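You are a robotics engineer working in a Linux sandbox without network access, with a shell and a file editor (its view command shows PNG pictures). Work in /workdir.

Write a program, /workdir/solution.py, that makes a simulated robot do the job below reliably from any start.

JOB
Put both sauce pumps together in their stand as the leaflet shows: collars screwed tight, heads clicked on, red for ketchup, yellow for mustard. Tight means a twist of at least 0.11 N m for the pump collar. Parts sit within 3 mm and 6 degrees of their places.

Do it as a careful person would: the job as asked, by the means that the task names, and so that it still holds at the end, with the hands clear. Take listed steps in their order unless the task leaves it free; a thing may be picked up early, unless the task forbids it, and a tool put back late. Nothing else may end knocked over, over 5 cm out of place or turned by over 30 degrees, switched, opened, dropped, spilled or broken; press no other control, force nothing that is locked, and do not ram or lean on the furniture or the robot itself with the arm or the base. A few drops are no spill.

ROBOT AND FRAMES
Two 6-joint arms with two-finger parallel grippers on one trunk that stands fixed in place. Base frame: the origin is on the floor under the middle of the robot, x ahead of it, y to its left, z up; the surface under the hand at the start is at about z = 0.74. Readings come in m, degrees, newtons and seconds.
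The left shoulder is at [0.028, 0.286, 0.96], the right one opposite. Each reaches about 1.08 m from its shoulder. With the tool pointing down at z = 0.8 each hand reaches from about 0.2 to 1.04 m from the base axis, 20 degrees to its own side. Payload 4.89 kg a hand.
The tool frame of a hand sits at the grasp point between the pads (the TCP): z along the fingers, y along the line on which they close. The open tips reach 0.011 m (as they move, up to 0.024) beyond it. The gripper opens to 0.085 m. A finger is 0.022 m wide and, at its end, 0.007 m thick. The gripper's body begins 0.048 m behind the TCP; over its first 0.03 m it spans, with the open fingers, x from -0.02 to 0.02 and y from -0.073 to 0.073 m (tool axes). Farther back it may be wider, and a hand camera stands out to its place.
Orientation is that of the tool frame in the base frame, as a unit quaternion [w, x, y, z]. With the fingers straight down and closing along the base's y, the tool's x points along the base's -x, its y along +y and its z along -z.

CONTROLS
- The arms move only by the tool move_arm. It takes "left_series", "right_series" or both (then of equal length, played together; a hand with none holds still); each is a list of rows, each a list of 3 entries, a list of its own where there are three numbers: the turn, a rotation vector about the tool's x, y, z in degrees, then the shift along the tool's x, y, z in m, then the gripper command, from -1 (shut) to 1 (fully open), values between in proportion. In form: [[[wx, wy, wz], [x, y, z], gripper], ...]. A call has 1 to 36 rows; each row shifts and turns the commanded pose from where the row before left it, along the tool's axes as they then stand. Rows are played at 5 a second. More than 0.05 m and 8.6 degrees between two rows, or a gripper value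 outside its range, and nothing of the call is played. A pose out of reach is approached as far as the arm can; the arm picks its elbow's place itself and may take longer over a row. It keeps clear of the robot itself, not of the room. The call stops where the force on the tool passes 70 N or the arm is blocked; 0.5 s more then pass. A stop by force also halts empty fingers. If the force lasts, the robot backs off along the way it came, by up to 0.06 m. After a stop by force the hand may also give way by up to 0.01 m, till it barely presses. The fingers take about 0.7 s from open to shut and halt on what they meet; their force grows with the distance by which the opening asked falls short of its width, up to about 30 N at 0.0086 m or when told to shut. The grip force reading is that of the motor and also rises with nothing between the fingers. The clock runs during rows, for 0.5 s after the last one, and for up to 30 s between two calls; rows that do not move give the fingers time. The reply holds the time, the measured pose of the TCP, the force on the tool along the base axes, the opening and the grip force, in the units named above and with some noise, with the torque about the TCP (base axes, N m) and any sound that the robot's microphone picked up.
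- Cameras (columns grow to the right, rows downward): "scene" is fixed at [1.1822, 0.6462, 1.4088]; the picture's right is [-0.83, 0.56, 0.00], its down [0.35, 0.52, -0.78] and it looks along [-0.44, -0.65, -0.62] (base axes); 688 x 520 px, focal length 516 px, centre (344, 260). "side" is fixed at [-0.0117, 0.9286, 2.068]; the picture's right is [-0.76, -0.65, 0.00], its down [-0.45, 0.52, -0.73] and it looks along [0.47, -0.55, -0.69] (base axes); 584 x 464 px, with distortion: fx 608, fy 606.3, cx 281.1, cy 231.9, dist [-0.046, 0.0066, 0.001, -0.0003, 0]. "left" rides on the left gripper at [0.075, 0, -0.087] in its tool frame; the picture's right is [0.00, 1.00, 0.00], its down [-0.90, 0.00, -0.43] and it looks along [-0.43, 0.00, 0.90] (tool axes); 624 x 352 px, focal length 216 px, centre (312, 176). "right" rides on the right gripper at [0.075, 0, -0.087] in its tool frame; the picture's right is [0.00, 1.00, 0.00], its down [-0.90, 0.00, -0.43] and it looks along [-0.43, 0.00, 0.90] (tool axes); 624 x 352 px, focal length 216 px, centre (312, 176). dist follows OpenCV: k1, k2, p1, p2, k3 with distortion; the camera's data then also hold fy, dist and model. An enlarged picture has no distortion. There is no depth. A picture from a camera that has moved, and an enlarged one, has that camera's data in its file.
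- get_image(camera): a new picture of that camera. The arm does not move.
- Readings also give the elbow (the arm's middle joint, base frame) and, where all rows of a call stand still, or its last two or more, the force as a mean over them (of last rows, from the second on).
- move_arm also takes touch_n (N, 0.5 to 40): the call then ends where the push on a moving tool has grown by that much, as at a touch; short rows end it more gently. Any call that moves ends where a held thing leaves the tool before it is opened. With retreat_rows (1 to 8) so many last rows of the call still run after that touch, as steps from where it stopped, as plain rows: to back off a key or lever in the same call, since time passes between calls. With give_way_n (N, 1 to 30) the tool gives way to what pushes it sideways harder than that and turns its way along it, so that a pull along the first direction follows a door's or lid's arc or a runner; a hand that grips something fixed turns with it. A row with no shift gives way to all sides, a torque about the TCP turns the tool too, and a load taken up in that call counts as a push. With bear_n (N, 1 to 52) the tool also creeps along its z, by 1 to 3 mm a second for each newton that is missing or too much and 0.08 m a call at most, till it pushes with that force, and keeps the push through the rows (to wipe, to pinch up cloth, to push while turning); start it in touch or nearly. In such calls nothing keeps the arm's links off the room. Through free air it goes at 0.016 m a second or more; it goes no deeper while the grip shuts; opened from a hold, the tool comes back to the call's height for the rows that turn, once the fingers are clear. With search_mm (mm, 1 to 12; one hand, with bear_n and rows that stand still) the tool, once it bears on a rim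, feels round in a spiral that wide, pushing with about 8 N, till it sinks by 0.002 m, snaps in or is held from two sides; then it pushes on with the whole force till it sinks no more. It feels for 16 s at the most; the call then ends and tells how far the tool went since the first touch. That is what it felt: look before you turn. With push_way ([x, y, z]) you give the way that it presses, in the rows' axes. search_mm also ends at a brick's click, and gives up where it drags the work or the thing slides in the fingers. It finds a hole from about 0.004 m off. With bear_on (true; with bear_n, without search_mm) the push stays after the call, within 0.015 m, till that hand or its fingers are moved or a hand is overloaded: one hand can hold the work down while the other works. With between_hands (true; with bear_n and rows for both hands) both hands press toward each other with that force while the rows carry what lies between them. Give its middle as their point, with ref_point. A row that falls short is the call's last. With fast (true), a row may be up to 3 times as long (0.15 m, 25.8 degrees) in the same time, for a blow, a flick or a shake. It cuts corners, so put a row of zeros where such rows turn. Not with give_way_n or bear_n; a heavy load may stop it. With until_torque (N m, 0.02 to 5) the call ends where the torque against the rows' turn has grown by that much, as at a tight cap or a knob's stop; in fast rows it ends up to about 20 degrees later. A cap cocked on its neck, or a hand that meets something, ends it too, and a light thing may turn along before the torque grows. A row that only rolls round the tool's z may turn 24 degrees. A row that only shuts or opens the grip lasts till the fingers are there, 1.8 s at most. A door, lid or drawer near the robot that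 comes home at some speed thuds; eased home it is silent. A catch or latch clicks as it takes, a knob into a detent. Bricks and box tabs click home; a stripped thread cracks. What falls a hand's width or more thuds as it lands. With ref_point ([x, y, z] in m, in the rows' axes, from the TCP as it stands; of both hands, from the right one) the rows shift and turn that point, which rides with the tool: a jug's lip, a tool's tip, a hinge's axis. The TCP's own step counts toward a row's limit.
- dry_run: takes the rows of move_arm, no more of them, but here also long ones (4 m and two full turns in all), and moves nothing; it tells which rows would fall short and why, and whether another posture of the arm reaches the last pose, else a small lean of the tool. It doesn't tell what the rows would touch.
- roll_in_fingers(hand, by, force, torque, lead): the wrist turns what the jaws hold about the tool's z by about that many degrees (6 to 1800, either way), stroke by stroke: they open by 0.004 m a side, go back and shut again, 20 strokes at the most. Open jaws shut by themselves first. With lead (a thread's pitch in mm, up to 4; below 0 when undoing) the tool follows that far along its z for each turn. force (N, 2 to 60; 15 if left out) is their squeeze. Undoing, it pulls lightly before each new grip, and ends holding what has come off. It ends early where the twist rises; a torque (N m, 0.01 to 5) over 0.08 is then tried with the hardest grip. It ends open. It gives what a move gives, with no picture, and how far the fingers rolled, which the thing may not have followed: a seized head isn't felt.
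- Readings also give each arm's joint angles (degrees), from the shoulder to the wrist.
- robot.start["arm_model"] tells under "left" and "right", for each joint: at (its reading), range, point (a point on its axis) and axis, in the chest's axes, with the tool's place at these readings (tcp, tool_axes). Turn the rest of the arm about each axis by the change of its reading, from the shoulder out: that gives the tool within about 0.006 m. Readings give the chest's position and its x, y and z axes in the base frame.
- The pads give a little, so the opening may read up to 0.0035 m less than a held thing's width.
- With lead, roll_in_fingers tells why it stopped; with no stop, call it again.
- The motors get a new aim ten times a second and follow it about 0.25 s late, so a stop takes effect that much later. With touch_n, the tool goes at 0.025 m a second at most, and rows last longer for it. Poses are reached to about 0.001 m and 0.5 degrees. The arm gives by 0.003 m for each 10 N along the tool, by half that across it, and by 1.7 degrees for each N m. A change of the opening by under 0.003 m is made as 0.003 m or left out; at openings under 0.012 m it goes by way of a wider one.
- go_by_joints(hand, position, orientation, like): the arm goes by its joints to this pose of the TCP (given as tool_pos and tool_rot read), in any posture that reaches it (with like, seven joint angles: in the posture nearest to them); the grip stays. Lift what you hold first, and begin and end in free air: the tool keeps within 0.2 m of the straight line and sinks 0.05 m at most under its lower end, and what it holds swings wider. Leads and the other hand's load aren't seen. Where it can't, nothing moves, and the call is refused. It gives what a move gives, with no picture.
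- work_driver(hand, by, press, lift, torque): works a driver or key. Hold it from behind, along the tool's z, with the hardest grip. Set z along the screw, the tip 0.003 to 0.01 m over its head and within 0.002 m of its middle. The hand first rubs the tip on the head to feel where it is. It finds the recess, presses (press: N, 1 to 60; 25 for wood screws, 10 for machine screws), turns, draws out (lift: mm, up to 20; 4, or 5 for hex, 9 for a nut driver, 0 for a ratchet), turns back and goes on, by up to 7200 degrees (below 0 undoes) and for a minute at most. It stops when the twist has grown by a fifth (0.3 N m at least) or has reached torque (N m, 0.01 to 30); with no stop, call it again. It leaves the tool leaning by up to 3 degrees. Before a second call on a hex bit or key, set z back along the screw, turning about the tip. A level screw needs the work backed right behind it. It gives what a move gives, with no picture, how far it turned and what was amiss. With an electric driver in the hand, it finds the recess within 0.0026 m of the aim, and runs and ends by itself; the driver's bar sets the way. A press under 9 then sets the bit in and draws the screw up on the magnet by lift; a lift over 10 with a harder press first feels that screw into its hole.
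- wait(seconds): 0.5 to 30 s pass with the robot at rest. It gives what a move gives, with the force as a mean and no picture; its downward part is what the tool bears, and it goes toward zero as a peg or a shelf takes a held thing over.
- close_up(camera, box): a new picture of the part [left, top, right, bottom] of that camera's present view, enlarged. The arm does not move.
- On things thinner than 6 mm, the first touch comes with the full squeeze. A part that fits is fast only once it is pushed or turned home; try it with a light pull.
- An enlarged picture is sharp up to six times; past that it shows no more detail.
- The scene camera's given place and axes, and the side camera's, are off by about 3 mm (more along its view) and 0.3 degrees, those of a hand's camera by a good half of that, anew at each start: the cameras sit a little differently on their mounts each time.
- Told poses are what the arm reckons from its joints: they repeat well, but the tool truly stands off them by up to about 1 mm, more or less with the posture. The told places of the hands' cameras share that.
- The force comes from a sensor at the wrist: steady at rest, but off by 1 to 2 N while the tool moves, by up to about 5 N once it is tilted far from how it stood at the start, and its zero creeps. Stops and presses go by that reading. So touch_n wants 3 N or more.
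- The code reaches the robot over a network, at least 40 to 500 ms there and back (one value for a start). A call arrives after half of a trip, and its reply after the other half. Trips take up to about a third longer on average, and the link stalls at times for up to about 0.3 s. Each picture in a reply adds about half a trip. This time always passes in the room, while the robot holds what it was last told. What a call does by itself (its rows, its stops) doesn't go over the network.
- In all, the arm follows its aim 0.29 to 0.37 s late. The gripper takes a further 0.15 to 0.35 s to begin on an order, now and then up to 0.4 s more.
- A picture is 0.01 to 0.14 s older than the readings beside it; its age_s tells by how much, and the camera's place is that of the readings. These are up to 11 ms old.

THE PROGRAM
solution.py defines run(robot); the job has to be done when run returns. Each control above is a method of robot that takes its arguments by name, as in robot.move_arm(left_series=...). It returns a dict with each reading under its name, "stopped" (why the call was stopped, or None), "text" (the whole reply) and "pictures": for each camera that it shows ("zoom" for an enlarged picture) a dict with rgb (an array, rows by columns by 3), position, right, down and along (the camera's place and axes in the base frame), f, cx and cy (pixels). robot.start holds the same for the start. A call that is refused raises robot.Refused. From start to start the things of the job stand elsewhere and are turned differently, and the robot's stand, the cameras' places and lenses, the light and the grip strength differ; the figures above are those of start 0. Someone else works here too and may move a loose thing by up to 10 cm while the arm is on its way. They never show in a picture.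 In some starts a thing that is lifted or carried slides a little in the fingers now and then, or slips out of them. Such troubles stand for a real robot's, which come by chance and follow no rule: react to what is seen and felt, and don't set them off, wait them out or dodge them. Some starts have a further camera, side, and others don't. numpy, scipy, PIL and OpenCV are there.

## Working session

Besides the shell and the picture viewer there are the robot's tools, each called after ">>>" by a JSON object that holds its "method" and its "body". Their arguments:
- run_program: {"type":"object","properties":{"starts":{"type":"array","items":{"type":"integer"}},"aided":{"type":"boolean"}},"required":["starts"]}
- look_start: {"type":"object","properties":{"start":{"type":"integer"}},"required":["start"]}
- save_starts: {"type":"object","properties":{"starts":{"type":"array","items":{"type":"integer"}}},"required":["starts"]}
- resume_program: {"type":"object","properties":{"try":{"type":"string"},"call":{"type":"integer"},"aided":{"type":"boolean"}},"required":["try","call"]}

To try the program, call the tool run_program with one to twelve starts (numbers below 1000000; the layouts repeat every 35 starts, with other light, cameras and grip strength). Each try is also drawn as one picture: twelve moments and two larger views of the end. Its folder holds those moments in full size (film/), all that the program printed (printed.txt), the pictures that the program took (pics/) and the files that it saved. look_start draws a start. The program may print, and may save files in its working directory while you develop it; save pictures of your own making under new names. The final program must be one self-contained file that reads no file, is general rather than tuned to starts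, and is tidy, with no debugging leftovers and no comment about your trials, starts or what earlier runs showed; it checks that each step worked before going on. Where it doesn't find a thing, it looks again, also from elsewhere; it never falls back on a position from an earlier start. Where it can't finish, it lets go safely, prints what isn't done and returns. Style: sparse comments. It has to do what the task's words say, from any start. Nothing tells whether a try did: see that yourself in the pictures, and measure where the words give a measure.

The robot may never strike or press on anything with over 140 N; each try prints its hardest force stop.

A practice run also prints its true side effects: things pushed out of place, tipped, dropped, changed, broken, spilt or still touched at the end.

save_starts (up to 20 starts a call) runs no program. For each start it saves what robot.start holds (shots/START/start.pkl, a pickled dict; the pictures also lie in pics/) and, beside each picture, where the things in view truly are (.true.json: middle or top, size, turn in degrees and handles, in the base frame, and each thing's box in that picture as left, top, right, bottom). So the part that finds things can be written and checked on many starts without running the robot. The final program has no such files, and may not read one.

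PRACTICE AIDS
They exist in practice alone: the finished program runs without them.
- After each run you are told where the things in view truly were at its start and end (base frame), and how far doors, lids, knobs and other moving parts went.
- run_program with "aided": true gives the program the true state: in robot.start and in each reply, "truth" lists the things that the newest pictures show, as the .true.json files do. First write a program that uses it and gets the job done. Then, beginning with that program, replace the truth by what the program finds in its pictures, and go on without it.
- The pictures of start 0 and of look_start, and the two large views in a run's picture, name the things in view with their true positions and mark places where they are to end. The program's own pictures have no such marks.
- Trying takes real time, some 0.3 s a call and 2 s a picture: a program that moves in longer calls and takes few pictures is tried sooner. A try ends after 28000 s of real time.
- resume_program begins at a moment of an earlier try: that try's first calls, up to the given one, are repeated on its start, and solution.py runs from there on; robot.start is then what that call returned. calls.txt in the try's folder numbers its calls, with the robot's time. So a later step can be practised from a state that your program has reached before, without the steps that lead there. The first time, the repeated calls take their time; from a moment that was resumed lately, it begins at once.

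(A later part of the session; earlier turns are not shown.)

View /tmp/m.png

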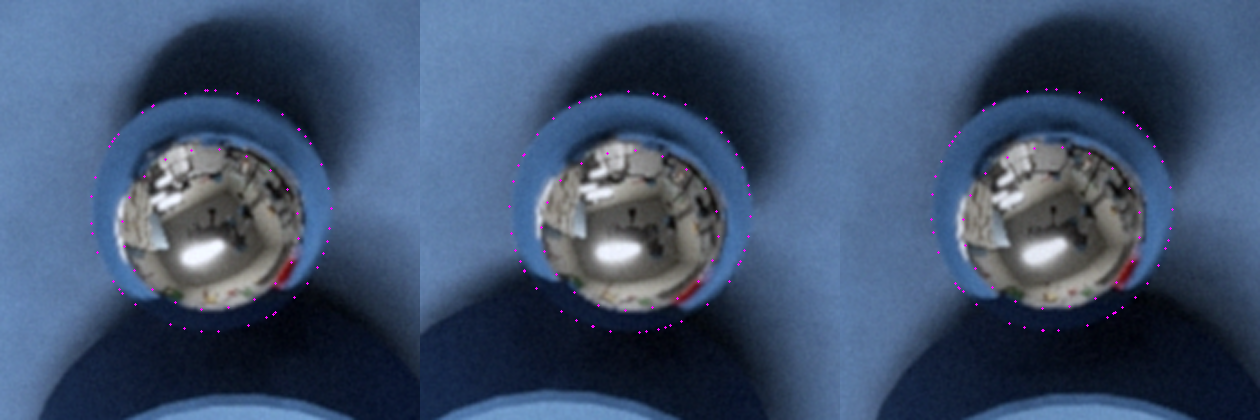

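```bash
cd /workdir && wc -l src/*.py && cat src/h_job.py
```

```text
   113 src/a_head.py
    58 src/b_arm.py
   263 src/c_shapes.py
   175 src/d_see.py
   226 src/e_find.py
   528 src/f_plan.py
   176 src/g_rig.py
   609 src/h_job.py
  2148 total
# ---------------------------------------------------------------- the job

SEARCH_ORDER = (*FLAT, 'jar', 'cover', 'head', 'barrel', 'collar', 'plunger', 'spring', 'ball')
SCAN_SHIFTS = ((0, 0, 0), (-0.06, 0.04, 0), (-0.12, -0.04, 0))
LANDMARKS = {**{kind: seat.base for kind, seat in SEATS.items()}, 'head': 'cover'}
TWO_FACED = ('cover', 'collar', 'head')
SUNKEN = ('ball', 'spring')
PROBES = np.vstack([around(0.0012, 0, 6), around(0.0023, 0, 12)])
PITCH, TIGHT, TIGHT_HEIGHT = 0.003, 0.18, 94.5
ATTEMPTS = 14


def sure(thing):
    return thing.score > {'jar': 0.42, 'spring': 0.2, 'ball': 0.2}.get(thing.kind, 0.3)


def holds(gap, width):
    return max(0.45 * width, width - 0.007) < gap < width + 0.007


class Job(Rig):
    def __init__(self, robot):
        super().__init__(robot)
        self.pumps = [Pump(colour) for colour in WELLS]
        self.mistaken, self.refused, self.shifts = [], [], cycle(SCAN_SHIFTS)

    def loose(self, *kinds):
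        taken = [part for pump in self.pumps for part in pump.built()] + [hand.held for hand in self.hands.values()]
        return [thing for thing in self.things if thing.kind in kinds and thing not in taken]

    def others(self, *without):
        return solids_of([thing for thing in self.things if thing not in without])

    def nearest_hand(self, point):
        return self.hands['left' if point[1] > 0 else 'right']

    # ------------------------------------------------------------ looking round

    def survey(self, views):
        """Finds everything that is neither held nor on a pump, and tells whether nothing is missing or doubtful."""
        search = Search(views, (0.37, -0.65), (1.17, 0.65))
        built = [part for pump in self.pumps for part in pump.built()]
        held = [hand.held for hand in self.hands.values() if hand.held]
        known = [thing for thing in filter(sure, self.loose(*SEARCH_ORDER))
                 if search.confirms(thing, self.others(thing))]
        for thing in known + built:
            search.explain(thing)

        def credit(thing):
            places = [place for kind, place in self.mistaken if kind == thing.kind]
            return 0.65 ** sum(np.linalg.norm(thing.middle - place) < 0.015 for place in places)

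        for kind in SEARCH_ORDER:
            count = (1 if kind in FLAT else 2) - sum(thing.kind == kind for thing in known + held)
            known += search.find(kind, count, known, credit) if count else []
            if kind == 'stand':
                self.set_stand([thing for thing in known if thing.kind == kind])
                known += built
        self.things = known + held
        debug('survey', self, search.views)
        return len(self.things) == len(FLAT) + 2 * len(SEATS) and all(map(sure, self.loose(*SEATS)))

    def set_stand(self, found):
        if not found:
            raise Missing('the stand is not to be seen')
        stand = found[0]
        stand.T = frame((*stand.T[:2, 3], TABLE), UP, stand.T[:3, 0])
        for pump in self.pumps:
            for part in pump.built():
                part.T = stand.T @ inverse(pump.parts['stand'].T) @ part.T
            pump.parts['stand'] = stand

    def look_round(self):
        views = self.scan(next(self.shifts), 0)
        if not self.survey(views):
            self.survey(views + self.scan(next(self.shifts), 0.13))

    def choose(self, pump, kind):
        """A part that lies on the pump already; else a head by its colour, or the part from that head's board."""
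        parts = [part for part in self.loose(kind) if kind != 'head' or part.colour == pump.colour]
        if not parts:
            self.mistaken = []
            raise Missing(f'no {kind} is to be seen')
        heads = [(head.middle, 1 if head.colour == pump.colour else -1) for head in self.loose('head')]

        def remoteness(part):
            return sum(sign * np.linalg.norm(part.middle - place) for place, sign in heads) - 10 * pump.bears(part)

        return min(parts, key=remoteness)

    def doubt(self, part, trouble):
        """Forgets a part, and makes the next search think less of the like at that place."""
        self.mistaken.append((part.kind, part.middle))
        self.things.remove(part)
        return Missing(f'the {part.kind} {trouble}')

    def inspect(self, hand, part):
        """Measures a loose part, and what is next to it, from close by."""
        points = body(part)
        view = self.look(hand, points + 0.012 * unit(points - part.middle))
        trial, others = Thing(part.kind, part.T), self.others(part)
        spread = freedom((0.003, 0.003, 0.001), (1, 1, 5) if part.level else 4)
        refit(fit(trial, [view], spread, others, 600), [view], spread, others, not trial.upright)
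        if part.kind in TWO_FACED:
            # The hollow side has fainter edges, so it gets a handicap.
            both = trial, fit(trial.flipped(), [view], spread, others, 600)
            trial = max(both, key=lambda thing: thing.score * (1 - 0.08 * thing.axis @ unit(view.eye - part.middle)))
        score = 0.85 * trial.score if part.kind == 'spring' else judge(trial, [view], others)
        debug('fit', self, 'inspect', [view], trial, part.T, others, score)
        if score < 0.19 or part.kind == 'head' and trial.colour != part.colour:
            self.refused.append(hand.aim @ pose(UP * HOVER))
            raise self.doubt(part, 'is not where it was')
        for floor in (TABLE, BOARD_TOP):
            if abs(lowest(trial) - floor) < 0.0025:
                ray = trial.middle - view.eye
                trial.T = shifted(trial.T, ray * (floor - lowest(trial)) / min(ray[2], -0.5 * np.linalg.norm(ray)))
        part.T = trial.T
        for thing in self.loose(*SEARCH_ORDER):
            if thing is not part and distance(points, thing.solids()).min() < 0.02:
                trial = fit(Thing(thing.kind, thing.T), [view], freedom((0.002, 0.002, 0), 0), self.others(thing))
                thing.T = trial.T if trial.score > 0.4 and trial.seen > 0.05 else thing.T

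    # ------------------------------------------------------------ picking up

    def hover(self, part, pump, relay=False):
        """Brings a hand over a part, in a way that suits where it is to go, and returns the grasp, if there is any."""
        lift, hand = 0.05, None
        if pump and pump.bears(part):
            lift = max(lift, pump.mouth(part.kind)[2, 3] - lowest(part) + ABOVE_MOUTH)
        for looks_taken in range(5):
            grasp = hand and self.grasp(part, [hand], pump, lift, self.refused, relay)
            grasp = grasp or self.grasp(part, list(self.hands.values()), pump, lift, self.refused, relay)
            if grasp is None:
                return None
            if grasp.hand is hand and close(hand.aim, grasp.hover, 0.012 * looks_taken, 10 * looks_taken):
                return grasp
            hand = grasp.hand
            debug('grasp', self, part, grasp)
            if pump and not relay:
                way = self.placing(hand, part, inverse(part.T) @ grasp.T, grasp.width, pump)[1]
                self.post_watcher(hand, pump, part.kind, way.hover, way.final, way.away, grasp.hover, grasp.T)
            self.make_room(hand, grasp.T, grasp.lifted)
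            self.go(hand, grasp.hover, grasp.opening)
            self.inspect(hand, part)
        raise Trouble(f'the {part.kind} does not keep still')

    def pick(self, part, grasp):
        hand = grasp.hand
        hand.ask(grasp.opening)
        self.play({hand: line(hand.aim, grasp.hover, 0.01, 4) + [grasp.hover] * 2})
        self.creep(hand, (grasp.T @ pose(-UP * 0.008), 0.005), (grasp.T, 0.002))
        if close(self.tool(hand), grasp.T, 0.003, 2):
            if self.reading['stopped']:
                self.play({hand: [shifted(hand.aim, UP * 0.001)]})
            self.fingers(hand, 0)
            debug('note', f'shut {hand.gap * 1000:.1f} for {grasp.width * 1000:.1f}')
            if holds(hand.gap, grasp.width):
                hand.held, hand.hold, hand.width = part, inverse(part.T) @ grasp.T, grasp.width
                if self.other(hand).held is part:
                    self.back_off(self.other(hand), self.other(hand).width + PASS_OPENING, BACK_OFF)
                    return hand
                if self.creep(hand, (grasp.lifted, 0.005), touch=12):
                    return hand
                self.creep(hand, (grasp.T, 0.003))
        self.refused.append(grasp.T)
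        self.back_off(hand, grasp.opening, HOVER)
        raise Missing(f'the {part.kind} could not be taken')

    def hand_over(self, giver, pump):
        """Turns an overturned part the right way up by passing it to the other hand."""
        part, way = giver.held, self.passing(giver, giver.held, giver.hold, giver.width, pump)[1]
        if way is None:
            self.set_down(giver)
            raise Missing(f'the {part.kind} could not be handed over')
        meeting, grasp = way
        debug('note', f'hand over at {at(meeting) * 1000}')
        self.go(giver, meeting)
        hold = inverse(part.T) @ grasp.T
        self.go(grasp.hand, grasp.hover, grasp.opening, make_room=False)
        self.measure(part, [self.look(hand, body(part)) for hand in self.hands.values()])
        giver.hold = inverse(part.T) @ self.tool(giver)
        return self.pick(part, Grasp(grasp.hand, part.T @ hold, grasp.width, grasp.opening, 0))

    def set_down(self, hand):
        part = hand.held
        way = self.placing(hand, part, hand.hold, hand.width, None)[1]
        if way is None:
            raise Trouble(f'there is no place for the {part.kind}')
        debug('note', f'set down {part.kind} at {at(way.final) * 1000} tilt {angle((way.final @ inverse(hand.hold))[:3, 2], UP):.0f}')
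        self.go(hand, way.hover)
        above, below = shifted(way.final, UP * 0.006), shifted(way.final, -UP * 0.002)
        self.creep(hand, (way.hover, 1), (above, 0.004), (below, 0.001), touch=4)
        self.back_off(hand, way.opening, BACK_OFF)
        self.refused = []

    def free_up(self, part):
        """Moves a part that cannot be taken as it lies to a better place, or else what is next to it."""
        hand = self.nearest_hand(part.middle)
        self.go(hand, self.viewpoint(hand, body(part), 0.18, (80, 60)), OPEN)
        self.inspect(hand, part)
        for thing in sorted(self.loose(*SEATS), key=lambda thing: np.linalg.norm(thing.middle - part.middle)):
            grasp = np.linalg.norm(thing.middle - part.middle) < 0.11 and self.hover(thing, None)
            if grasp:
                self.set_down(self.pick(thing, grasp))
                break

    def fetch(self, pump, kind):
        """Takes the next part for a pump, and returns the hand that has it."""
        part = self.choose(pump, kind)
        grasp = self.hover(part, pump)
        if grasp is None and kind == 'spring' and not part.upright:
            part.T = part.flipped().T
            grasp = self.hover(part, pump)
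        if grasp is None and kind not in LYING and not part.upright:
            grasp = self.hover(part, pump, relay=True)
            if grasp:
                return self.hand_over(self.pick(part, grasp), pump)
        if grasp is None:
            self.free_up(part)
            grasp = self.hover(part, pump)
        if grasp is None:
            self.refused = []
            raise self.doubt(part, 'cannot be taken as it lies')
        return self.pick(part, grasp)

    # ------------------------------------------------------------ measuring at the pump

    def post_watcher(self, hand, pump, kind, T, *more):
        """Brings the other camera to where it sees the mouth across this hand's view from T, and out of its way."""
        watcher, mouth = self.other(hand), pump.mouth(kind)[:3, 3]
        points = mouth + np.vstack([around(0.012, z) for z in (0.002, 0.02)])
        avoid = [solid for P in (T, shifted(T, UP * 0.05), *more) for solid in arm_solids(hand.name, P, OPEN)]
        goal = self.viewpoint(watcher, points, 0.27, (25, 38, 55), at(T @ MOUNT) - mouth, avoid, hand_solids(T, 0.04))
        if not close(watcher.aim, goal, 0.01, 3):
            self.go(watcher, goal, OPEN)

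    def observe(self, hand, pump, part):
        """Pictures of a part at its pump from both hands, made to agree on where the pump stands."""
        landmark, mouth = pump.parts[LANDMARKS[part.kind]], pump.mouth(part.kind)[:3, 3]
        points, others = body(landmark), self.others(landmark)
        near = (np.linalg.norm((points - mouth)[:, :2], axis=1) < 0.055) & (points[:, 2] > points[:, 2].max() - 0.025)
        points = np.vstack([body(part), points[near]])
        own, side = self.look(hand, points), self.look(self.other(hand), points)
        turn, level = {'barrel': 5, 'stand': 0.3}.get(landmark.kind, 0), angle(own.eye - points[-1], UP) > 60
        spread = freedom((0.002, 0.002, 0.001 if level else 0), (0, 0, turn))
        mine = fit(Thing(landmark.kind, landmark.T), [own], spread, others, 600)
        debug('fit', self, 'landmark', [own], mine, landmark.T, others)
        place = mine.T if mine.score > 0.25 and mine.seen > 0.04 else landmark.T
        sink = UP * (landmark.T - place)[2, 3]
        place, own.eye, own.tool = shifted(place, sink), own.eye + sink, shifted(own.tool, sink)
        twin = fit(Thing(landmark.kind, place), [side], freedom(0.002, 0), others, 800)
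        debug('fit', self, 'twin', [side], twin, place, others)
        if twin.score < 0.2:
            raise Missing(f'the {landmark.kind} is not where it was')
        side.eye, shift = side.eye + (place - twin.T)[:3, 3], (place - landmark.T)[:3, 3]
        for thing in pump.built() if part is hand.held else [*pump.built(), part]:
            thing.T = shifted(thing.T, shift)
        landmark.T = place
        if part.kind in ('collar', 'head'):
            self.find_stem(pump.parts['plunger'], [own, side])
        return [own, side]

    def find_stem(self, plunger, views):
        """The plunger may lean on its spring."""
        others = self.others(plunger)
        near, far = (fit(Thing('plunger', plunger.T), views, freedom((reach, reach, 0), (1, 1, 0)), others, 800)
                     for reach in (0.001, 0.003))
        trial = far if far.score > near.score + 0.05 else near
        debug('fit', self, 'stem', views, trial, plunger.T, others)
        if trial.score > 0.3 and trial.seen > 0.05:
            plunger.T = trial.T

    def measure(self, part, views, *elsewhere):
        """Fits a part near its expected pose, or, failing that, farther from it. Tells whether it was seen."""
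        others, best = self.others(part), None
        for k, T in enumerate([part.T, part.T, *elsewhere]):
            spread = freedom(0.005 if k else 0.0015, 0 if part.kind == 'ball' else 8 if k else 2)
            trial = refit(fit(Thing(part.kind, T), views, spread, others, 1500), views, spread * 0.5, others, False)
< truncated lines 289-335 >
...3, x, y) for x in steps for y in steps)) / brightness(11, 55):.2f}')
        if part.kind == 'ball':
            return brightness(4, 20) > 0.5 * brightness(11, 55)
        return min(brightness(10, 23, x, y) for x in steps for y in steps) > 0.33 * brightness(11, 55)

    def landed(self, pump, kind):
        """Looks on the pump for a part that is nowhere on the table, and returns it if it sits right there."""
        part, hand = Thing(kind, pump.seat(kind), pump.colour), self.nearest_hand(at(pump.seat(kind)))
        self.things.append(part)
        if kind not in SUNKEN:
            self.go(hand, self.viewpoint(hand, at(pump.mouth(kind)) + around(0.012, 0.01), 0.2, (55, 70)))
            self.post_watcher(hand, pump, kind, hand.aim)
        return part if self.seated(hand, pump, part) else None

    # ------------------------------------------------------------ putting on

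    def align(self, hand, pump):
        """Brings the held part over its mouth, by what both cameras show."""
        part = hand.held
        way = self.placing(hand, part, hand.hold, hand.width, pump)[1]
        for _ in range(4):
            if way is None:
                break
            self.post_watcher(hand, pump, part.kind, way.hover, way.final, way.away)
            if not close(hand.aim, way.hover, 0.02, 10):
                self.go(hand, shifted(way.hover, UP * 0.025))
            arrived = self.creep(hand, (way.hover, 0.005), (way.hover, 1))
            views = self.observe(hand, pump, part)
            slid = [shifted(part.T, -UP * length) for length in (0.009, 0.018)]
            swung = [turned(part.T, at(hand.aim, z=0.012), hand.aim[:3, 1] * turn)
                     for turn in (-18, 18) if part.kind != 'ball']
            if not self.measure(part, views, *slid, *swung):
                break
            hand.hold = inverse(part.T) @ views[0].tool
            way = self.placing(hand, part, hand.hold, hand.width, pump)[1]
            if arrived and way and close(hand.aim, way.hover, 0.003, 2.5):
                return way
        self.set_down(hand)
        raise Missing(f'the {part.kind} could not be lined up as it was held')

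    def lower(self, hand, way, probes):
        """Lowers the held part through its mouth, feeling beside it where it catches, and tells whether it went in."""
        depth = (way.entry - way.final)[2, 3]
        # A collar that has met the thread must not be lifted again: the barrel would come with it.
        enough = {'head': depth - 0.001, 'collar': 0.008}.get(hand.held.kind, 0.002)
        end = way.final if way.drop else shifted(way.final, -UP * 0.0012)
        legs = [(way.hover, 0.001), (way.hover, 1), (shifted(way.entry, UP * 0.004), 0.004)]
        if depth > 0.02:
            legs += [(shifted(way.entry, -UP * 0.004), 0.0015), (shifted(way.final, UP * 0.008), 0.004)]
        self.creep(hand, *[leg for leg in legs if leg[0][2, 3] > way.final[2, 3]], (end, 0.0015))
        for probe in [*probes, None]:
            short = (self.tool(hand) - way.final)[2, 3]
            debug('note', f'lowered: short {short * 1000:.1f} of depth {depth * 1000:.1f}, drop {way.drop * 1000:.1f}')
            if short < enough or probe is None:
                return short < enough
            start = shifted(way.final, probe + UP * (short + 0.002))
            self.play({hand: [shifted(hand.aim, UP * 0.002), start, start]})
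            self.creep(hand, (shifted(end, probe), 0.0015))

    def click(self, hand, pump, way):
        """Pushes a head home; if the grip is too weak for that, the fingertips press on its top."""
        self.creep(hand, (shifted(hand.aim, -UP * 0.02), 0.0015), touch=24)
        heard, head = 'snap' in self.reading['text'], hand.held
        self.back_off(hand, way.opening, BACK_OFF)
        head.T = pump.seat('head')
        if not heard:
            top = at(head.T, z=head.shape.height + fingertip(0))
            poses = frame(top, -UP, heading(np.arange(0, 360, 30)))
            costs = strain(hand.name, poses, shifted(poses, UP * BACK_OFF)) + travel(hand.name, hand.aim, poses)
            press = poses[np.argmin(costs)]
            self.go(hand, shifted(press, UP * 0.035))
            self.fingers(hand, 0)
            self.creep(hand, (shifted(press, UP * 0.012), 0.004), (shifted(press, -UP * 0.01), 0.0015), touch=28)
            self.play({hand: line(hand.aim, shifted(press, UP * BACK_OFF), 0.01)})
            self.fingers(hand, OPEN)

    def insert(self, hand, pump):
        part = hand.held
        for probes in ((), PROBES):
            way = self.align(hand, pump)
            if self.lower(hand, way, probes):
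                break
            self.play({hand: line(hand.aim, way.hover, 0.005)})
        else:
            raise Trouble(f'the {part.kind} caught on its way down')
        if part.kind == 'head':
            self.click(hand, pump, way)
        else:
            self.back_off(hand, way.opening, BACK_OFF)
            part.T = shifted(part.T, -UP * way.drop)
        if not self.seated(hand, pump, part):
            raise Missing(f'the {part.kind} does not sit right')
        return part

    def put_on(self, pump, kind):
        hand, part = next((hand for hand in self.hands.values() if hand.held), None), None
        one_short = len(self.loose(kind)) < sum(kind not in other.parts for other in self.pumps)
        if hand is None and one_short and not any(map(pump.bears, self.loose(kind))):
            part = self.landed(pump, kind)
        pump.parts[kind] = part or self.insert(hand or self.fetch(pump, kind), pump)

    # ------------------------------------------------------------ the collar

    @contextmanager
    def reached_in(self, hand, goal, opening, length):
        """The hand goes straight on to the goal, and lets go and draws back whatever happens there."""
        try:
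            if not self.creep(hand, (goal @ pose(-UP * length), 0.002), (goal, 0.005)):
                raise Trouble(f'the {hand.name} hand met something at the pump')
            yield
        finally:
            self.back_off(hand, opening, length)

    def clamp(self, hand, width):
        self.fingers(hand, 0)
        debug('note', f'clamp {hand.gap * 1000:.1f}')
        if not holds(hand.gap, width):
            raise Trouble(f'the {hand.name} hand has no hold at the pump')

    def offset(self, view, thing, spread, starts=(0,)):
        """How far a built part is off its known place, as this picture has it."""
        others = self.others(thing)
        trials = [fit(Thing(thing.kind, shifted(thing.T, start)), [view], spread, others, 600) for start in starts]
        trial = max(trials, key=lambda trial: trial.score)
        debug('fit', self, 'offset', [view], trial, thing.T, others)
        if trial.score < 0.2:
            raise Missing(f'the {thing.kind} is not where it was')
        return (trial.T - thing.T)[:3, 3]

    def screw(self, turner, first, span):
        """One stroke on the collar, in small steps once it bites. Tells whether the collar got tight."""
        def turned_on(T, degrees, pitch=PITCH):
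            return shifted(turned(T, at(T, z=TURN_PIVOT), -UP * degrees), -UP * pitch * degrees / 360)

        def torque():
            lever = TURN_PIVOT * turner.aim[:3, 2]
            return (self.read(turner, 'ft_torque') - np.cross(lever, self.read(turner, 'force')))[2]

        self.play({turner: [turner.aim] * 2})
        idle, used, twist, bites = torque(), 0, 0, 0
        self.clamp(turner, TURN_WIDTH)
        while twist < TIGHT and used < span + (12 if bites else -4):
            if bites:
                self.play({turner: [turned_on(turner.aim, 3 if twist > 0.1 else 6)] * 3})
            else:
                turns = np.linspace(0, span - used, int((span - used) / 8) + 2)[1:]
                if not self.play({turner: [turned_on(turner.aim, turn) for turn in turns]}, until_torque=0.08):
                    bites = 5
            used = wrap(bearing(first[:3, 1]) - bearing(turner.aim[:3, 1]) - 150) + 150
            twist = abs(torque() - idle)
            bites = 4 if twist > 0.06 else max(bites - 1, 0)
            debug('note', f'twist {twist:.3f} at {used:.0f}')
        if twist < TIGHT:
            self.fingers(turner, TURN_OPENING)
            self.play({turner: [turned_on(first, turn, 0) for turn in np.arange(used, 0, -STROKE_STEP)] + [first] * 2})
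        return twist >= TIGHT

    def side_look(self, hand, pump):
        """How far the pump is off its known place, and how high the collar stands over the barrel's hexagon."""
        cover, collar = pump.parts['cover'], pump.parts['collar']
        view = self.look(hand, np.vstack([body(cover), body(collar)]))
        off = self.offset(view, cover, freedom((0.001, 0.002, 0.001), 0, hand.aim[:3, :3]))
        collar.T = pump.seat('collar', TIGHT_HEIGHT)
        gap = (self.offset(view, collar, freedom(0.001, 0), off + np.outer((0, 0.003, 0.006), UP)) - off)[2]
        collar.T = shifted(collar.T, UP * gap)
        debug('note', f'collar gap {gap * 1000:.1f}')
        return off, gap

    def on_collar(self, hand, collar, grip):
        """The grip on the collar, corrected by a look from where the hand hovers."""
        view = self.look(hand, body(collar) + 0.01 * unit(body(collar) - collar.middle))
        off = self.offset(view, collar, freedom((0.002, 0.002, 0.001), 0))
        return shifted(grip, (at(collar.T) + off - at(grip, z=TURN_PIVOT)) * (1, 1, 0))

    def screw_down(self, turner, collar, stroke):
        self.go(turner, stroke[0] @ pose(-UP * TURN_AWAY), TURN_OPENING, make_room=False)
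        first, span = self.on_collar(turner, collar, stroke[0]), STROKE_STEP * (len(stroke) - 1)
        with self.reached_in(turner, first, TURN_OPENING, TURN_AWAY):
            return any(self.screw(turner, first, span) for _ in range(1400 // span))

    def tighten(self, pump):
        """One hand keeps the barrel from turning while the other screws the collar down."""
        holder, hold, stroke = self.wrench(pump, self.refused)
        self.refused.append(hold)
        turner, across = self.other(holder), hold[:3, 1]
        debug('note', f'holder {holder.name} way {bearing(hold[:3, 2]):.0f} stroke {len(stroke) * 8 - 8} lean {angle(stroke[0][:3, 2], -UP):.0f}')
        if clearance(turner.name, turner.aim, turner.skin(0.012), arm_solids(holder.name, hold, OPEN)) < 0.02:
            self.park(turner)
        self.go(holder, hold @ pose(-UP * HOLD_AWAY), HOLD_OPENING)
        off, gap = self.side_look(holder, pump)
        if not pump.tight:
            with self.reached_in(holder, shifted(hold, across * (across @ off)), HOLD_OPENING, HOLD_AWAY):
                self.clamp(holder, HOLD_WIDTH)
                pump.tight = self.screw_down(turner, pump.parts['collar'], stroke)
            _, gap = self.side_look(holder, pump)
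        pump.tight = pump.tight and gap < 0.002
        if not pump.tight:
            raise Trouble('the collar is not down and tight')

    def off_axis(self, hand, pump, grips):
        """How far the collar stands off the middle of its well, by two looks that each tell this across their sight."""
        stand, collar, spread = pump.parts['stand'], pump.parts['collar'], freedom(0.002, 0)
        well, starts, across = at(pump.seat('jar')), [0, *around(0.004, 0, 6)], []
        for grip in grips:
            self.go(hand, grip @ pose(-UP * TURN_AWAY), TURN_OPENING)
            view = self.look(hand, np.vstack([body(collar), well + around(0.055, 0), well + around(0.055, 0.042)]))
            off = at(collar.T) + self.offset(view, collar, spread, starts) - well - self.offset(view, stand, spread)
            across.append(grip[:3, 1] @ off)
        off = np.r_[np.linalg.solve(grips[:, :2, 1], across), 0]
        debug('note', f'off axis {(off * 1000).round(2).tolist()}')
        pump.stand_over(well + off)
        return off

    def centre(self, pump):
        """The play of jar, cover and barrel adds up: shifts the barrel, by its collar, over the middle of the well."""
        hand, grips = self.crossed_grips(pump)
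        self.make_room(hand, *grips)
        for tolerance in (0.0007, 0.0008, 0.001, 0.0015):
            off = self.off_axis(hand, pump, grips)
            if np.linalg.norm(off) < tolerance:
                return
            grips = grips[::-1]
            with self.reached_in(hand, self.on_collar(hand, pump.parts['collar'], grips[0]), TURN_OPENING, TURN_AWAY):
                self.clamp(hand, TURN_WIDTH)
                self.creep(hand, (shifted(hand.aim, -off), 0.001))
                pump.stand_over(at(pump.seat('jar')))
        raise Trouble('the pump does not stand over the middle of its well')

    # ------------------------------------------------------------ the whole

    def persist(self, step, *arguments):
        """Does a step; after a mishap does it again, with a new look round where that may help."""
        unsure, self.mistaken, self.refused = not self.things, [], []
        for attempt in range(ATTEMPTS):
            try:
                if unsure:
                    self.look_round()
                return step(*arguments)
            except Trouble as trouble:
                print(f'Mishap: {trouble}.')
                unsure = isinstance(trouble, Missing) or attempt % 2 == 1 or not self.things
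                debug('trouble', self, trouble)
        raise Trouble('too many mishaps')

    def work(self):
        self.calibrate()
        for kind in SEATS:
            for pump in self.pumps:
                debug('note', f'=== {kind} {pump.colour}')
                self.persist(self.put_on, pump, kind)
                if kind == 'collar':
                    self.persist(self.tighten, pump)
                    with suppress(Trouble):
                        self.persist(self.centre, pump)

    def stand_clear(self):
        for hand in self.hands.values():
            with suppress(Trouble):
                if hand.held:
                    self.set_down(hand)
            with suppress(Trouble):
                if hand.held:
                    self.creep(hand, (shifted(hand.aim, UP * (TABLE - lowest(hand.held))), 0.005), touch=4)
                    self.back_off(hand, min(hand.width + 0.016, OPEN), BACK_OFF)
        for hand in self.hands.values():
            with suppress(Trouble):
                self.park(hand)

    def left_to_do(self):
        for pump in self.pumps:
            steps = [f'put on the {kind}' for kind in SEATS if kind not in pump.parts]
            if not pump.tight:
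                steps.append('tighten the collar')
            if steps:
                yield f'Not done on the {pump.colour} pump: ' + ', '.join(steps) + '.'


def run(robot):
    job = Job(robot)
    try:
        job.work()
    except Exception as error:
        print(f'Stopped: {error}.')
    job.stand_clear()
    print('\n'.join(job.left_to_do()) or 'Both pumps are assembled.')
```

```bash
cd /workdir && sed -n 283,338p src/h_job.py; cat src/a_head.py src/c_shapes.py
```

```text
        part.T = best.T if best.score > 0.25 else part.T
        return best.score > 0.25

    def seated(self, hand, pump, part):
        """Looks whether a part sits at its place. One that is not seen near it is forgotten."""
        if part.kind in SUNKEN:
            part.T = seat = pump.seat(part.kind)
            seen = self.in_bore(pump, part)
        else:
            views = self.observe(hand, pump, part)
            seat = pump.seat(part.kind)
            on_rim = pump.mouth(part.kind) @ inverse(seat) @ part.T
            seen = self.measure(part, views, shifted(seat, UP * 0.008), on_rim)
        if not seen:
            self.things.remove(part)
            return False
        off = (part.T - seat)[:3, 3]
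        debug('note', f'seated: off {off * 1000} tilt {angle(part.axis, UP):.1f} yaw {wrap(bearing(part.T[:3, 0]) - bearing(seat[:3, 0])):.1f}')
        proud = off[2] > (0.0045 if part.kind == 'collar' else 0.0025)
        askew = angle(part.axis, UP) > 4.5 or part.kind == 'head' and angle(part.T[:3, 0], seat[:3, 0]) > 3.5
        if proud or askew or np.linalg.norm(off) > 0.006:
            return False
        part.T = frame((*part.T[:2, 3], seat[2, 3]), part.axis if part.kind == 'plunger' else UP, part.T[:3, 0])
        return True

    def in_bore(self, pump, part):
        """Looks down the barrel: its foot is black without the ball, and so is its ledge without the spring."""
        barrel = pump.parts['barrel']
        top, hand = at(barrel.T, z=0.107), self.nearest_hand(barrel.middle)
        self.go(hand, self.viewpoint(hand, top + around(0.005, 0), 0.17, (89.9,)))
        self.play({hand: [hand.aim]})
        view = self.look(hand, top + around(0.024, 0))
        trial = fit(Thing('barrel', barrel.T), [view], freedom((0.002, 0.002, 0), (0, 0, 5)), tries=400)
        debug('fit', self, 'bore', [view], trial, barrel.T, ())
        if trial.score < 0.25:
            raise Missing('the barrel is not where it was')
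        grey, steps = view.rgb.mean(2), np.arange(-1.5, 1.6, 0.25)

        def brightness(r, z, x=0, y=0):
            ring = apply(trial.T, (around(r, z, 40) + (x, y, 0)) * MM)
            return np.percentile(sample(grey, view.project(ring)[0][None]), 70)

        debug('note', f'bore {part.kind} {(brightness(4, 20) if part.kind == "ball" else min(brightness(10, 23, x, y) for x in steps for y in steps)) / brightness(11, 55):.2f}')
        if part.kind == 'ball':
            return brightness(4, 20) > 0.5 * brightness(11, 55)
        return min(brightness(10, 23, x, y) for x in steps for y in steps) > 0.33 * brightness(11, 55)

    def landed(self, pump, kind):
        """Looks on the pump for a part that is nowhere on the table, and returns it if it sits right there."""
        part, hand = Thing(kind, pump.seat(kind), pump.colour), self.nearest_hand(at(pump.seat(kind)))
        self.things.append(part)
        if kind not in SUNKEN:
            self.go(hand, self.viewpoint(hand, at(pump.mouth(kind)) + around(0.012, 0.01), 0.2, (55, 70)))
            self.post_watcher(hand, pump, kind, hand.aim)
        return part if self.seated(hand, pump, part) else None

"""Assembles two sauce pumps in their stand, using the hand cameras and the wrist force sensors."""
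from collections import namedtuple
from contextlib import contextmanager, suppress
from functools import lru_cache
from itertools import cycle, product

import cv2
import numpy as np
from scipy.spatial.transform import Rotation

MM = 0.001
TABLE = 0.74
OPEN = 0.085
EX, EY, UP = np.eye(3)
SIDE = {'left': 1, 'right': -1}
OTHER = {'left': 'right', 'right': 'left'}


class Trouble(Exception):
    """A step did not work."""


class Missing(Trouble):
    """A thing is not where it was thought to be."""


# ---------------------------------------------------------------- poses

def unit(v):
    v = np.asarray(v, float)
    return v / np.maximum(np.linalg.norm(v, axis=-1, keepdims=True), 1e-12)


def dot(a, b):
    return np.sum(a * b, axis=-1)


def heading(degrees):
    a = np.radians(degrees)
    return np.stack([np.cos(a), np.sin(a), np.zeros_like(a)], -1)


def bearing(v):
    return np.degrees(np.arctan2(v[..., 1], v[..., 0]))


def wrap(degrees, period=360):
    return (degrees + period / 2) % period - period / 2


def angle(a, b):
    return np.degrees(np.arccos(np.clip(dot(unit(a), unit(b)), -1, 1)))


def pose(position=(0, 0, 0), turn=(0, 0, 0)):
    """A 4x4 pose from a position and a rotation vector in degrees."""
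    T = np.eye(4)
    T[:3, :3] = Rotation.from_rotvec(turn, degrees=True).as_matrix()
    T[:3, 3] = position
    return T


def frame(position, z, x):
    """The pose whose z axis is z and whose x axis comes nearest to x."""
    position, z, x = np.broadcast_arrays(position, unit(z), x)
    x = unit(x - z * dot(z, x)[..., None])
    T = np.zeros(z.shape[:-1] + (4, 4))
    T[..., :3, :], T[..., 3, 3] = np.stack([x, np.cross(z, x), z, position], -1), 1
    return T


def spin(degrees):
    return frame(np.zeros(3), UP, heading(np.asarray(degrees, float)))


def inverse(T):
    return np.linalg.inv(T)


def apply(T, points):
    return points @ np.swapaxes(T[..., :3, :3], -1, -2) + T[..., None, :3, 3]


def at(T, x=0.0, y=0.0, z=0.0):
    return T[..., :3, :] @ np.array([x, y, z, 1.0])


def shifted(T, shift):
    T = T.copy()
    T[..., :3, 3] += shift
    return T


def turned(T, point, turn):
    """T turned about a point by a rotation vector, both in the base frame."""
    return pose(point, turn) @ shifted(T, -np.asarray(point))


def turn_between(A, B):
    return Rotation.from_matrix(A[:3, :3].T @ B[:3, :3]).as_rotvec(degrees=True)


def close(A, B, shift, turn):
    return np.linalg.norm(A[:3, 3] - B[:3, 3]) < shift and np.linalg.norm(turn_between(A, B)) < turn


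def line(A, B, step=0.04, turn=8.0):
    """Poses on the straight way from A to B, without A."""
    shift, rotvec = B[:3, 3] - A[:3, 3], turn_between(A, B)
    n = int(max(1, np.ceil(np.linalg.norm(shift) / step), np.ceil(np.linalg.norm(rotvec) / turn)))
    return [shifted(A @ pose(turn=rotvec * k / n), shift * k / n) for k in range(1, n + 1)]


# ---------------------------------------------------------------- shapes (given in mm)

class Tube:
    def __init__(self, inner, outer, z0, z1, T=np.eye(4)):
        self.inner, self.outer, self.half = inner * MM, outer * MM, (z1 - z0) * MM / 2
        self.T = T @ pose((0, 0, (z0 + z1) * MM / 2))
        self.reach = np.hypot(self.outer, self.half)

    def distance(self, p):
        r = np.hypot(p[..., 0], p[..., 1])
        a = np.maximum(r - self.outer, self.inner - r) if self.inner else r - self.outer
        b = np.abs(p[..., 2]) - self.half
        return np.hypot(np.maximum(a, 0), np.maximum(b, 0)) + np.minimum(np.maximum(a, b), 0)

    def blocks(self, p, way, slack):
        ends = (np.array([[-1], [1]]) * (self.half - slack) - p[:, 2]) / (way[:, 2] + 1e-12)
        t0, t1 = np.maximum(ends.min(0), 0), np.minimum(ends.max(0), 1)
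        nearest = -dot(p[:, :2], way[:, :2]) / (dot(way[:, :2], way[:, :2]) + 1e-12)
        t = np.stack([t0, t1, np.clip(nearest, t0, t1)])
        r = np.hypot(p[:, 0] + t * way[:, 0], p[:, 1] + t * way[:, 1])
        hollow = self.inner + slack if self.inner else 0
        return (t0 < t1) & (r.min(0) < self.outer - slack) & (r.max(0) > hollow)

    def skin(self, step):
        heights = np.linspace(-self.half, self.half, int(np.ceil(2 * self.half / step)) + 1)
        return apply(self.T, np.vstack([around(self.outer, z, int(6 * self.outer / step) + 6) for z in heights]))


class Ball:
    def __init__(self, radius):
        self.reach = radius

    def distance(self, p):
        return np.linalg.norm(p, axis=-1) - self.reach


class Box:
    def __init__(self, x, y, z, T=np.eye(4)):
        low, high = np.sort(np.array([x, y, z]) * MM).T
        self.half = (high - low) / 2
        self.T = T @ pose((low + high) / 2)
        self.reach = np.linalg.norm(self.half)

    def distance(self, p):
        q = np.abs(p) - self.half
        return np.linalg.norm(np.maximum(q, 0), axis=-1) + np.minimum(q.max(-1), 0)

    def blocks(self, p, way, slack):
        ends = (np.array([-1, 1])[:, None, None] * (self.half - slack) - p) / (way + 1e-12)
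        return np.maximum(ends.min(0).max(1), 0) < np.minimum(ends.max(0).min(1), 1)

    def skin(self, step):
        axes = [np.linspace(-h, h, int(np.ceil(2 * h / step)) + 1) for h in self.half]
        p = np.stack(np.meshgrid(*axes), -1).reshape(-1, 3)
        return apply(self.T, p[self.distance(p) > -1e-9])


# An edge sample is a row: point, tangent, radius, weight. With a radius it stands for the outline of a
# round body about that point, which depends on where the camera is.

def edges(points, tangents, radius=0.0, weight=1.0):
    out = np.zeros((len(points), 8))
    out[:, :3], out[:, 3:6], out[:, 6], out[:, 7] = points * MM, unit(tangents), radius * MM, weight
    return out


def outline(points, tangents, radius, weight=1.0):
    return np.vstack([edges(points, tangents, radius * side, weight) for side in (1, -1)])


def circle(r, z, weight=1.0, x=0.0, y=0.0):
    n = int(np.clip(2.5 * r, 20, 64))
    a = np.arange(n) * 360 / n
    return edges(r * heading(a) + (x, y, z), heading(a + 90), 0, weight * r * 2.5 / n)


def segment(a, b, radius=0.0, weight=1.0, step=2.5):
    a, b = np.array(a, float), np.array(b, float)
    n = max(2, int(np.linalg.norm(b - a) / step))
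    points = a + (b - a) * (np.arange(n)[:, None] + 0.5) / n
    if np.any(radius):
        return outline(points, b - a, np.linspace(*np.broadcast_to(radius, 2), n), weight)
    return edges(points, b - a, 0, weight)


def wall(radius, z0, z1, weight=1.0):
    return segment((0, 0, z0), (0, 0, z1), radius, weight)


def polygon(corners, weight=1.0, step=2.5):
    return np.vstack([segment(a, b, 0, weight, step) for a, b in zip(corners, np.roll(corners, 1, 0))])


def rectangle(x, y, z, weight=1.0, step=8.0):
    return polygon(np.array([(x, y, z), (-x, y, z), (-x, -y, z), (x, -y, z)]), weight, step)


def hexagon(z):
    return 22.5 * heading(30 + 60 * np.arange(6)) + (0, 0, z)


def coil():
    turns = np.linspace(0, 8, 153)
    points = 9.15 * heading(360 * turns) + np.outer(np.interp(turns, (0, 0.9, 7.1, 8), (0.8, 2, 48, 49.2)), UP)
    return outline(points, np.gradient(points, axis=0), 0.85, 0.5)


def sphere(r):
    k = np.arange(24)
    z = (k + 0.5) / 24
    tangents = np.sqrt(1 - z * z)[:, None] * heading(137.5 * k) + np.outer(z, UP)
    return outline(np.tile((0.0, 0.0, r), (24, 1)), tangents, r)


class Shape:
    """Solids, edges, and patches of surface: (the looks that a patch may have, the share expected, its points)."""

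    def __init__(self, solids, lines, height, *patches):
        self.solids, self.edges, self.height = solids, np.vstack(lines), height * MM
        self.patches = [(names.split(), share, np.vstack(points) * MM) for names, share, *points in patches]


def around(r, z, n=8, x=0):
    return r * heading(np.arange(n) * 360 / n) + (x, 0, z)


def board_shape(colour, side):
    rings = RINGS.values()
    solids = [Tube(inner, outer, 8, top, pose((x * MM, side * y * MM, 0))) for x, y, inner, outer, top in rings]
    rims = [circle(r, top, 1, x, side * y) for x, y, inner, outer, top in rings for r in (inner, outer)]
    return Shape([Box((-139.5, 139.5), (-121.5, 121.5), (0, 8)), *solids], [rectangle(139.5, 121.5, 8, 2), *rims], 8,
                 (colour, 0.5, around(100, 8, 12)))


def leaflet_shape():
    page = frame((0, 0, 0), (-np.sqrt(3), 0, 1), -EY)
    lines = [((-w, h, 0), (w, h, 0)) for w, h in ((211, 1), (201, 9), (201, 97))]
    lines += [((x, 9, 0), (x, 97, 0)) for x in (-211, -201, -101.5, 49.5, 201, 211)]
    lines = [segment(*apply(page, np.array(ends)), step=8) for ends in lines]
    lines.append(polygon(apply(page, np.array([(59.5, 12, 0), (193.5, 12, 0), (193.5, 80, 0), (59.5, 80, 0)])), 2, 8))
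    pumps = {'red': 93.5, 'yellow': 158.5}
    lines += [polygon(apply(page, around(26, 0, 12, x) + 46 * EY), 1, 7) for x in pumps.values()]
    spots = [(colour, 0.4, apply(page, around(4, 0, 4, x) + 46 * EY)) for colour, x in pumps.items()]
    return Shape([Box((-215, 215), (0, 310), (-100, 0), page)], lines, 0, *spots)


def stand_shape():
    wells = WELLS.values()
    solids = [Tube(inner, 49.4, 8, top, pose((x * MM, 0, 0)))
              for x in wells for inner, top in ((0, 42), (45.3, 47.7), (47.3, 50))]
    sides = [segment((x, 0, 15), (x, 0, 43), 49.5) for x in wells]
    rims = [circle(r, z, 1, x)
            for x in wells for r, z in ((45.3, 47.7), (47.3, 50), (48.9, 50), (49.5, 44.3), (49.5, 14.1))]
    bands = [(colour, 0.1, around(49.9, 26, 24, x), around(49.9, 33, 24, x)) for colour, x in WELLS.items()]
    return Shape([Box((-122, 122), (-64, 64), (0, 8)), *solids], [rectangle(121.4, 63.3, 7.7, 1.5), *sides, *rims], 50,
                 *bands)


SPOUT = frame((0, 0, 14.5 * MM), EX, UP)
WELLS = {'red': -60, 'yellow': 60}
BOARDS = {'blue board': 1, 'green board': -1}    # mirror images of each other
# The holders on a board: their places, radii and heights.
RINGS = {'spring': (-20.5, -69.5, 11.5, 14.7, 16), 'plunger': (-20.5, 0.5, 12, 15.3, 23),
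         'barrel': (-20.5, 75.5, 16, 19.3, 26), 'ball': (-95.5, -74.5, 4.5, 8, 15)}
SHAPES = {
    'jar': Shape(
        [Tube(40.5, 44, 0, 85), Tube(0, 44, 0, 3)],
        [circle(44, 85), circle(40.5, 85), circle(44, 1, 0.5), circle(40.5, 3, 0.3), wall(44, 2, 84, 0.7)], 85),
    'cover': Shape(
        [Tube(37, 40, 0, 6), Tube(14.8, 46, 6, 10), Tube(14.8, 21.5, 10, 22)],
        [circle(45.85, 10), circle(45.9, 6.4, 0.5), circle(21.4, 22), circle(21.5, 10.4, 0.7), circle(16.5, 22),
         wall(21.45, 11, 21, 0.5), circle(39.7, 0, 0.5), circle(37, 0, 0.3), circle(15, 6)], 22),
    'barrel': Shape(
        [Tube(0, 14.3, 0, 85), Tube(11, 14.3, 94, 106),
         *(Box((-19.5, 19.5), (-11.25, 11.25), (85, 94), spin(way)) for way in (0, 60, 120))],
        [circle(14, 106), circle(12.25, 106), circle(14.3, 1, 0.7), circle(14.3, 24, 0.3), wall(14.3, 2, 84, 0.8),
         wall(14.5, 95, 105, 0.5), polygon(hexagon(94)), polygon(hexagon(85), 0.7),
         *(segment(a, b, 0, 0.7) for a, b in zip(hexagon(85), hexagon(94)))], 106),
    'ball': Shape(
        [Tube(0, 7, 2, 14)], [sphere(8), circle(5.8, 11, 2)], 16, ('glitter', 1, around(5, 8), around(2, 8, 3))),
    'spring': Shape(
        [Tube(8.4, 10, 0, 50)], [coil()], 50, ('glitter', 1, *(around(7, z, 4) for z in range(1, 50, 6)))),
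    'plunger': Shape(
        [Tube(0, 10.5, 0, 14), Tube(0, 5, 14, 78)],
        [circle(10.5, 14), circle(10.5, 1), wall(10.5, 2, 13), wall(5, 15, 76), circle(5, 77), circle(4, 78)], 78,
        ('dark', 0.4, around(10.5, 7), around(8, 14))),
    'collar': Shape(
        [Tube(15, 19.5, 0, 12), Tube(5.7, 19.5, 12, 17)],
        [circle(19.6, 17), circle(19.7, 11.8), circle(19.6, 0), wall(19.8, 1, 16), circle(7.2, 17), circle(15.2, 0),
         circle(7.2, 12), circle(5.8, 13.5)], 17,
        ('dark', 0.4, around(13, 17), around(19.5, 8), around(17.3, 0))),
    'head': Shape(
        [Tube(0, 15, 0, 14), Tube(0, 16.9, 14, 22), Tube(0, 4.25, 15, 44, SPOUT)],
        [outline(around(15.4, 20.5, 40), heading(np.arange(40) * 9 + 90), 1.5), circle(15, 0), circle(6, 0, 2),
         wall(15, 1, 10), wall((15, 16.9), 10, 20), segment((17, 0, 14.5), (34, 0, 14.5), 4.25, 1.5),
         segment((35, 0, 14), (43, 0, 8.5), 4.25, 1.5)], 22,
        ('red yellow', 0.5, around(10, 22), around(15, 6), around(10, 0), [(x, 0, 18.7) for x in (22, 27, 32)])),
    'stand': stand_shape(), 'leaflet': leaflet_shape(),
    **{kind: board_shape(kind.split()[0], side) for kind, side in BOARDS.items()},
}


def gripper_boxes(gap):
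    tip, half = fingertip(gap) / MM, gap / MM / 2
    boxes = []
    for s in (1, -1):
        boxes += [Box((-11, 11), (s * half, s * (half + 7.5)), (tip - 38, tip - 2)),
                  Box((-9, 9), (s * half, s * (half + 7.5)), (tip - 2, tip)),
                  Box((-7, 7), (s * (half + 7.5), s * (half + 13)), (tip - 40, tip - 6)),
                  Box((-14, 14), (s * half, s * (half + 32)), (tip - 56, tip - 38))]
    wide = max(half + 33, 66)
    return boxes + [Box((-20, 20), (-wide, wide), (-100, tip - 56)), Box((-38, 38), (-38, 38), (-145, -98)),
                    Box((-56, -20), (-18, 18), (-127, -82)), Box((20, 101), (-22, 22), (-125, -84))]


def finger_boxes(gap):
    """What the hand's own camera sees of the gripper."""
    boxes, tip, half = gripper_boxes(gap), fingertip(gap) / MM, gap / MM / 2
    links = [Box((-20, 20), (s * min(half - 1, 12), s * max(half + 33, 66)), (-100, tip - 56)) for s in (1, -1)]
    return boxes[:8] + links + [Box((-20, 20), (-20, 20), (-100, -70))]


class Thing:
    def __init__(self, kind, T, colour=None, shape=None):
        self.kind, self.T, self.colour = kind, T, colour
        self.shape = shape or SHAPES[kind]
        self.score = self.seen = 0.0

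    @property
    def axis(self):
        return self.T[:3, 2]

    @property
    def middle(self):
        return at(self.T, z=self.shape.height / 2)

    @property
    def level(self):
        return abs(self.axis[2]) > 0.999

    @property
    def upright(self):
        return self.axis[2] >= 0.7

    def solids(self):
        return [(self.T @ s.T, s) for s in self.shape.solids]

    def flipped(self):
        return Thing(self.kind, self.T @ pose(UP * self.shape.height, EX * 180))


def pads(gap):
    """The outline of the finger pads as the hand's own camera sees it."""
    tip, lines = fingertip(gap) / MM, []
    for side in (1, -1):
        inner, outer = side * gap / MM / 2, side * (gap / MM / 2 + 6.4)
        lines += [segment((9.9, inner, tip - 0.9), (9.9, outer, tip - 0.9), weight=2, step=0.7),
                  segment((7, inner, tip), (-7, inner, tip), step=1),
                  segment((-11, inner, tip - 4), (-11, inner, tip - 30), step=1),
                  segment((11, outer, tip - 4), (11, outer, tip - 12), step=1)]
    return Shape([], lines, 0)
```

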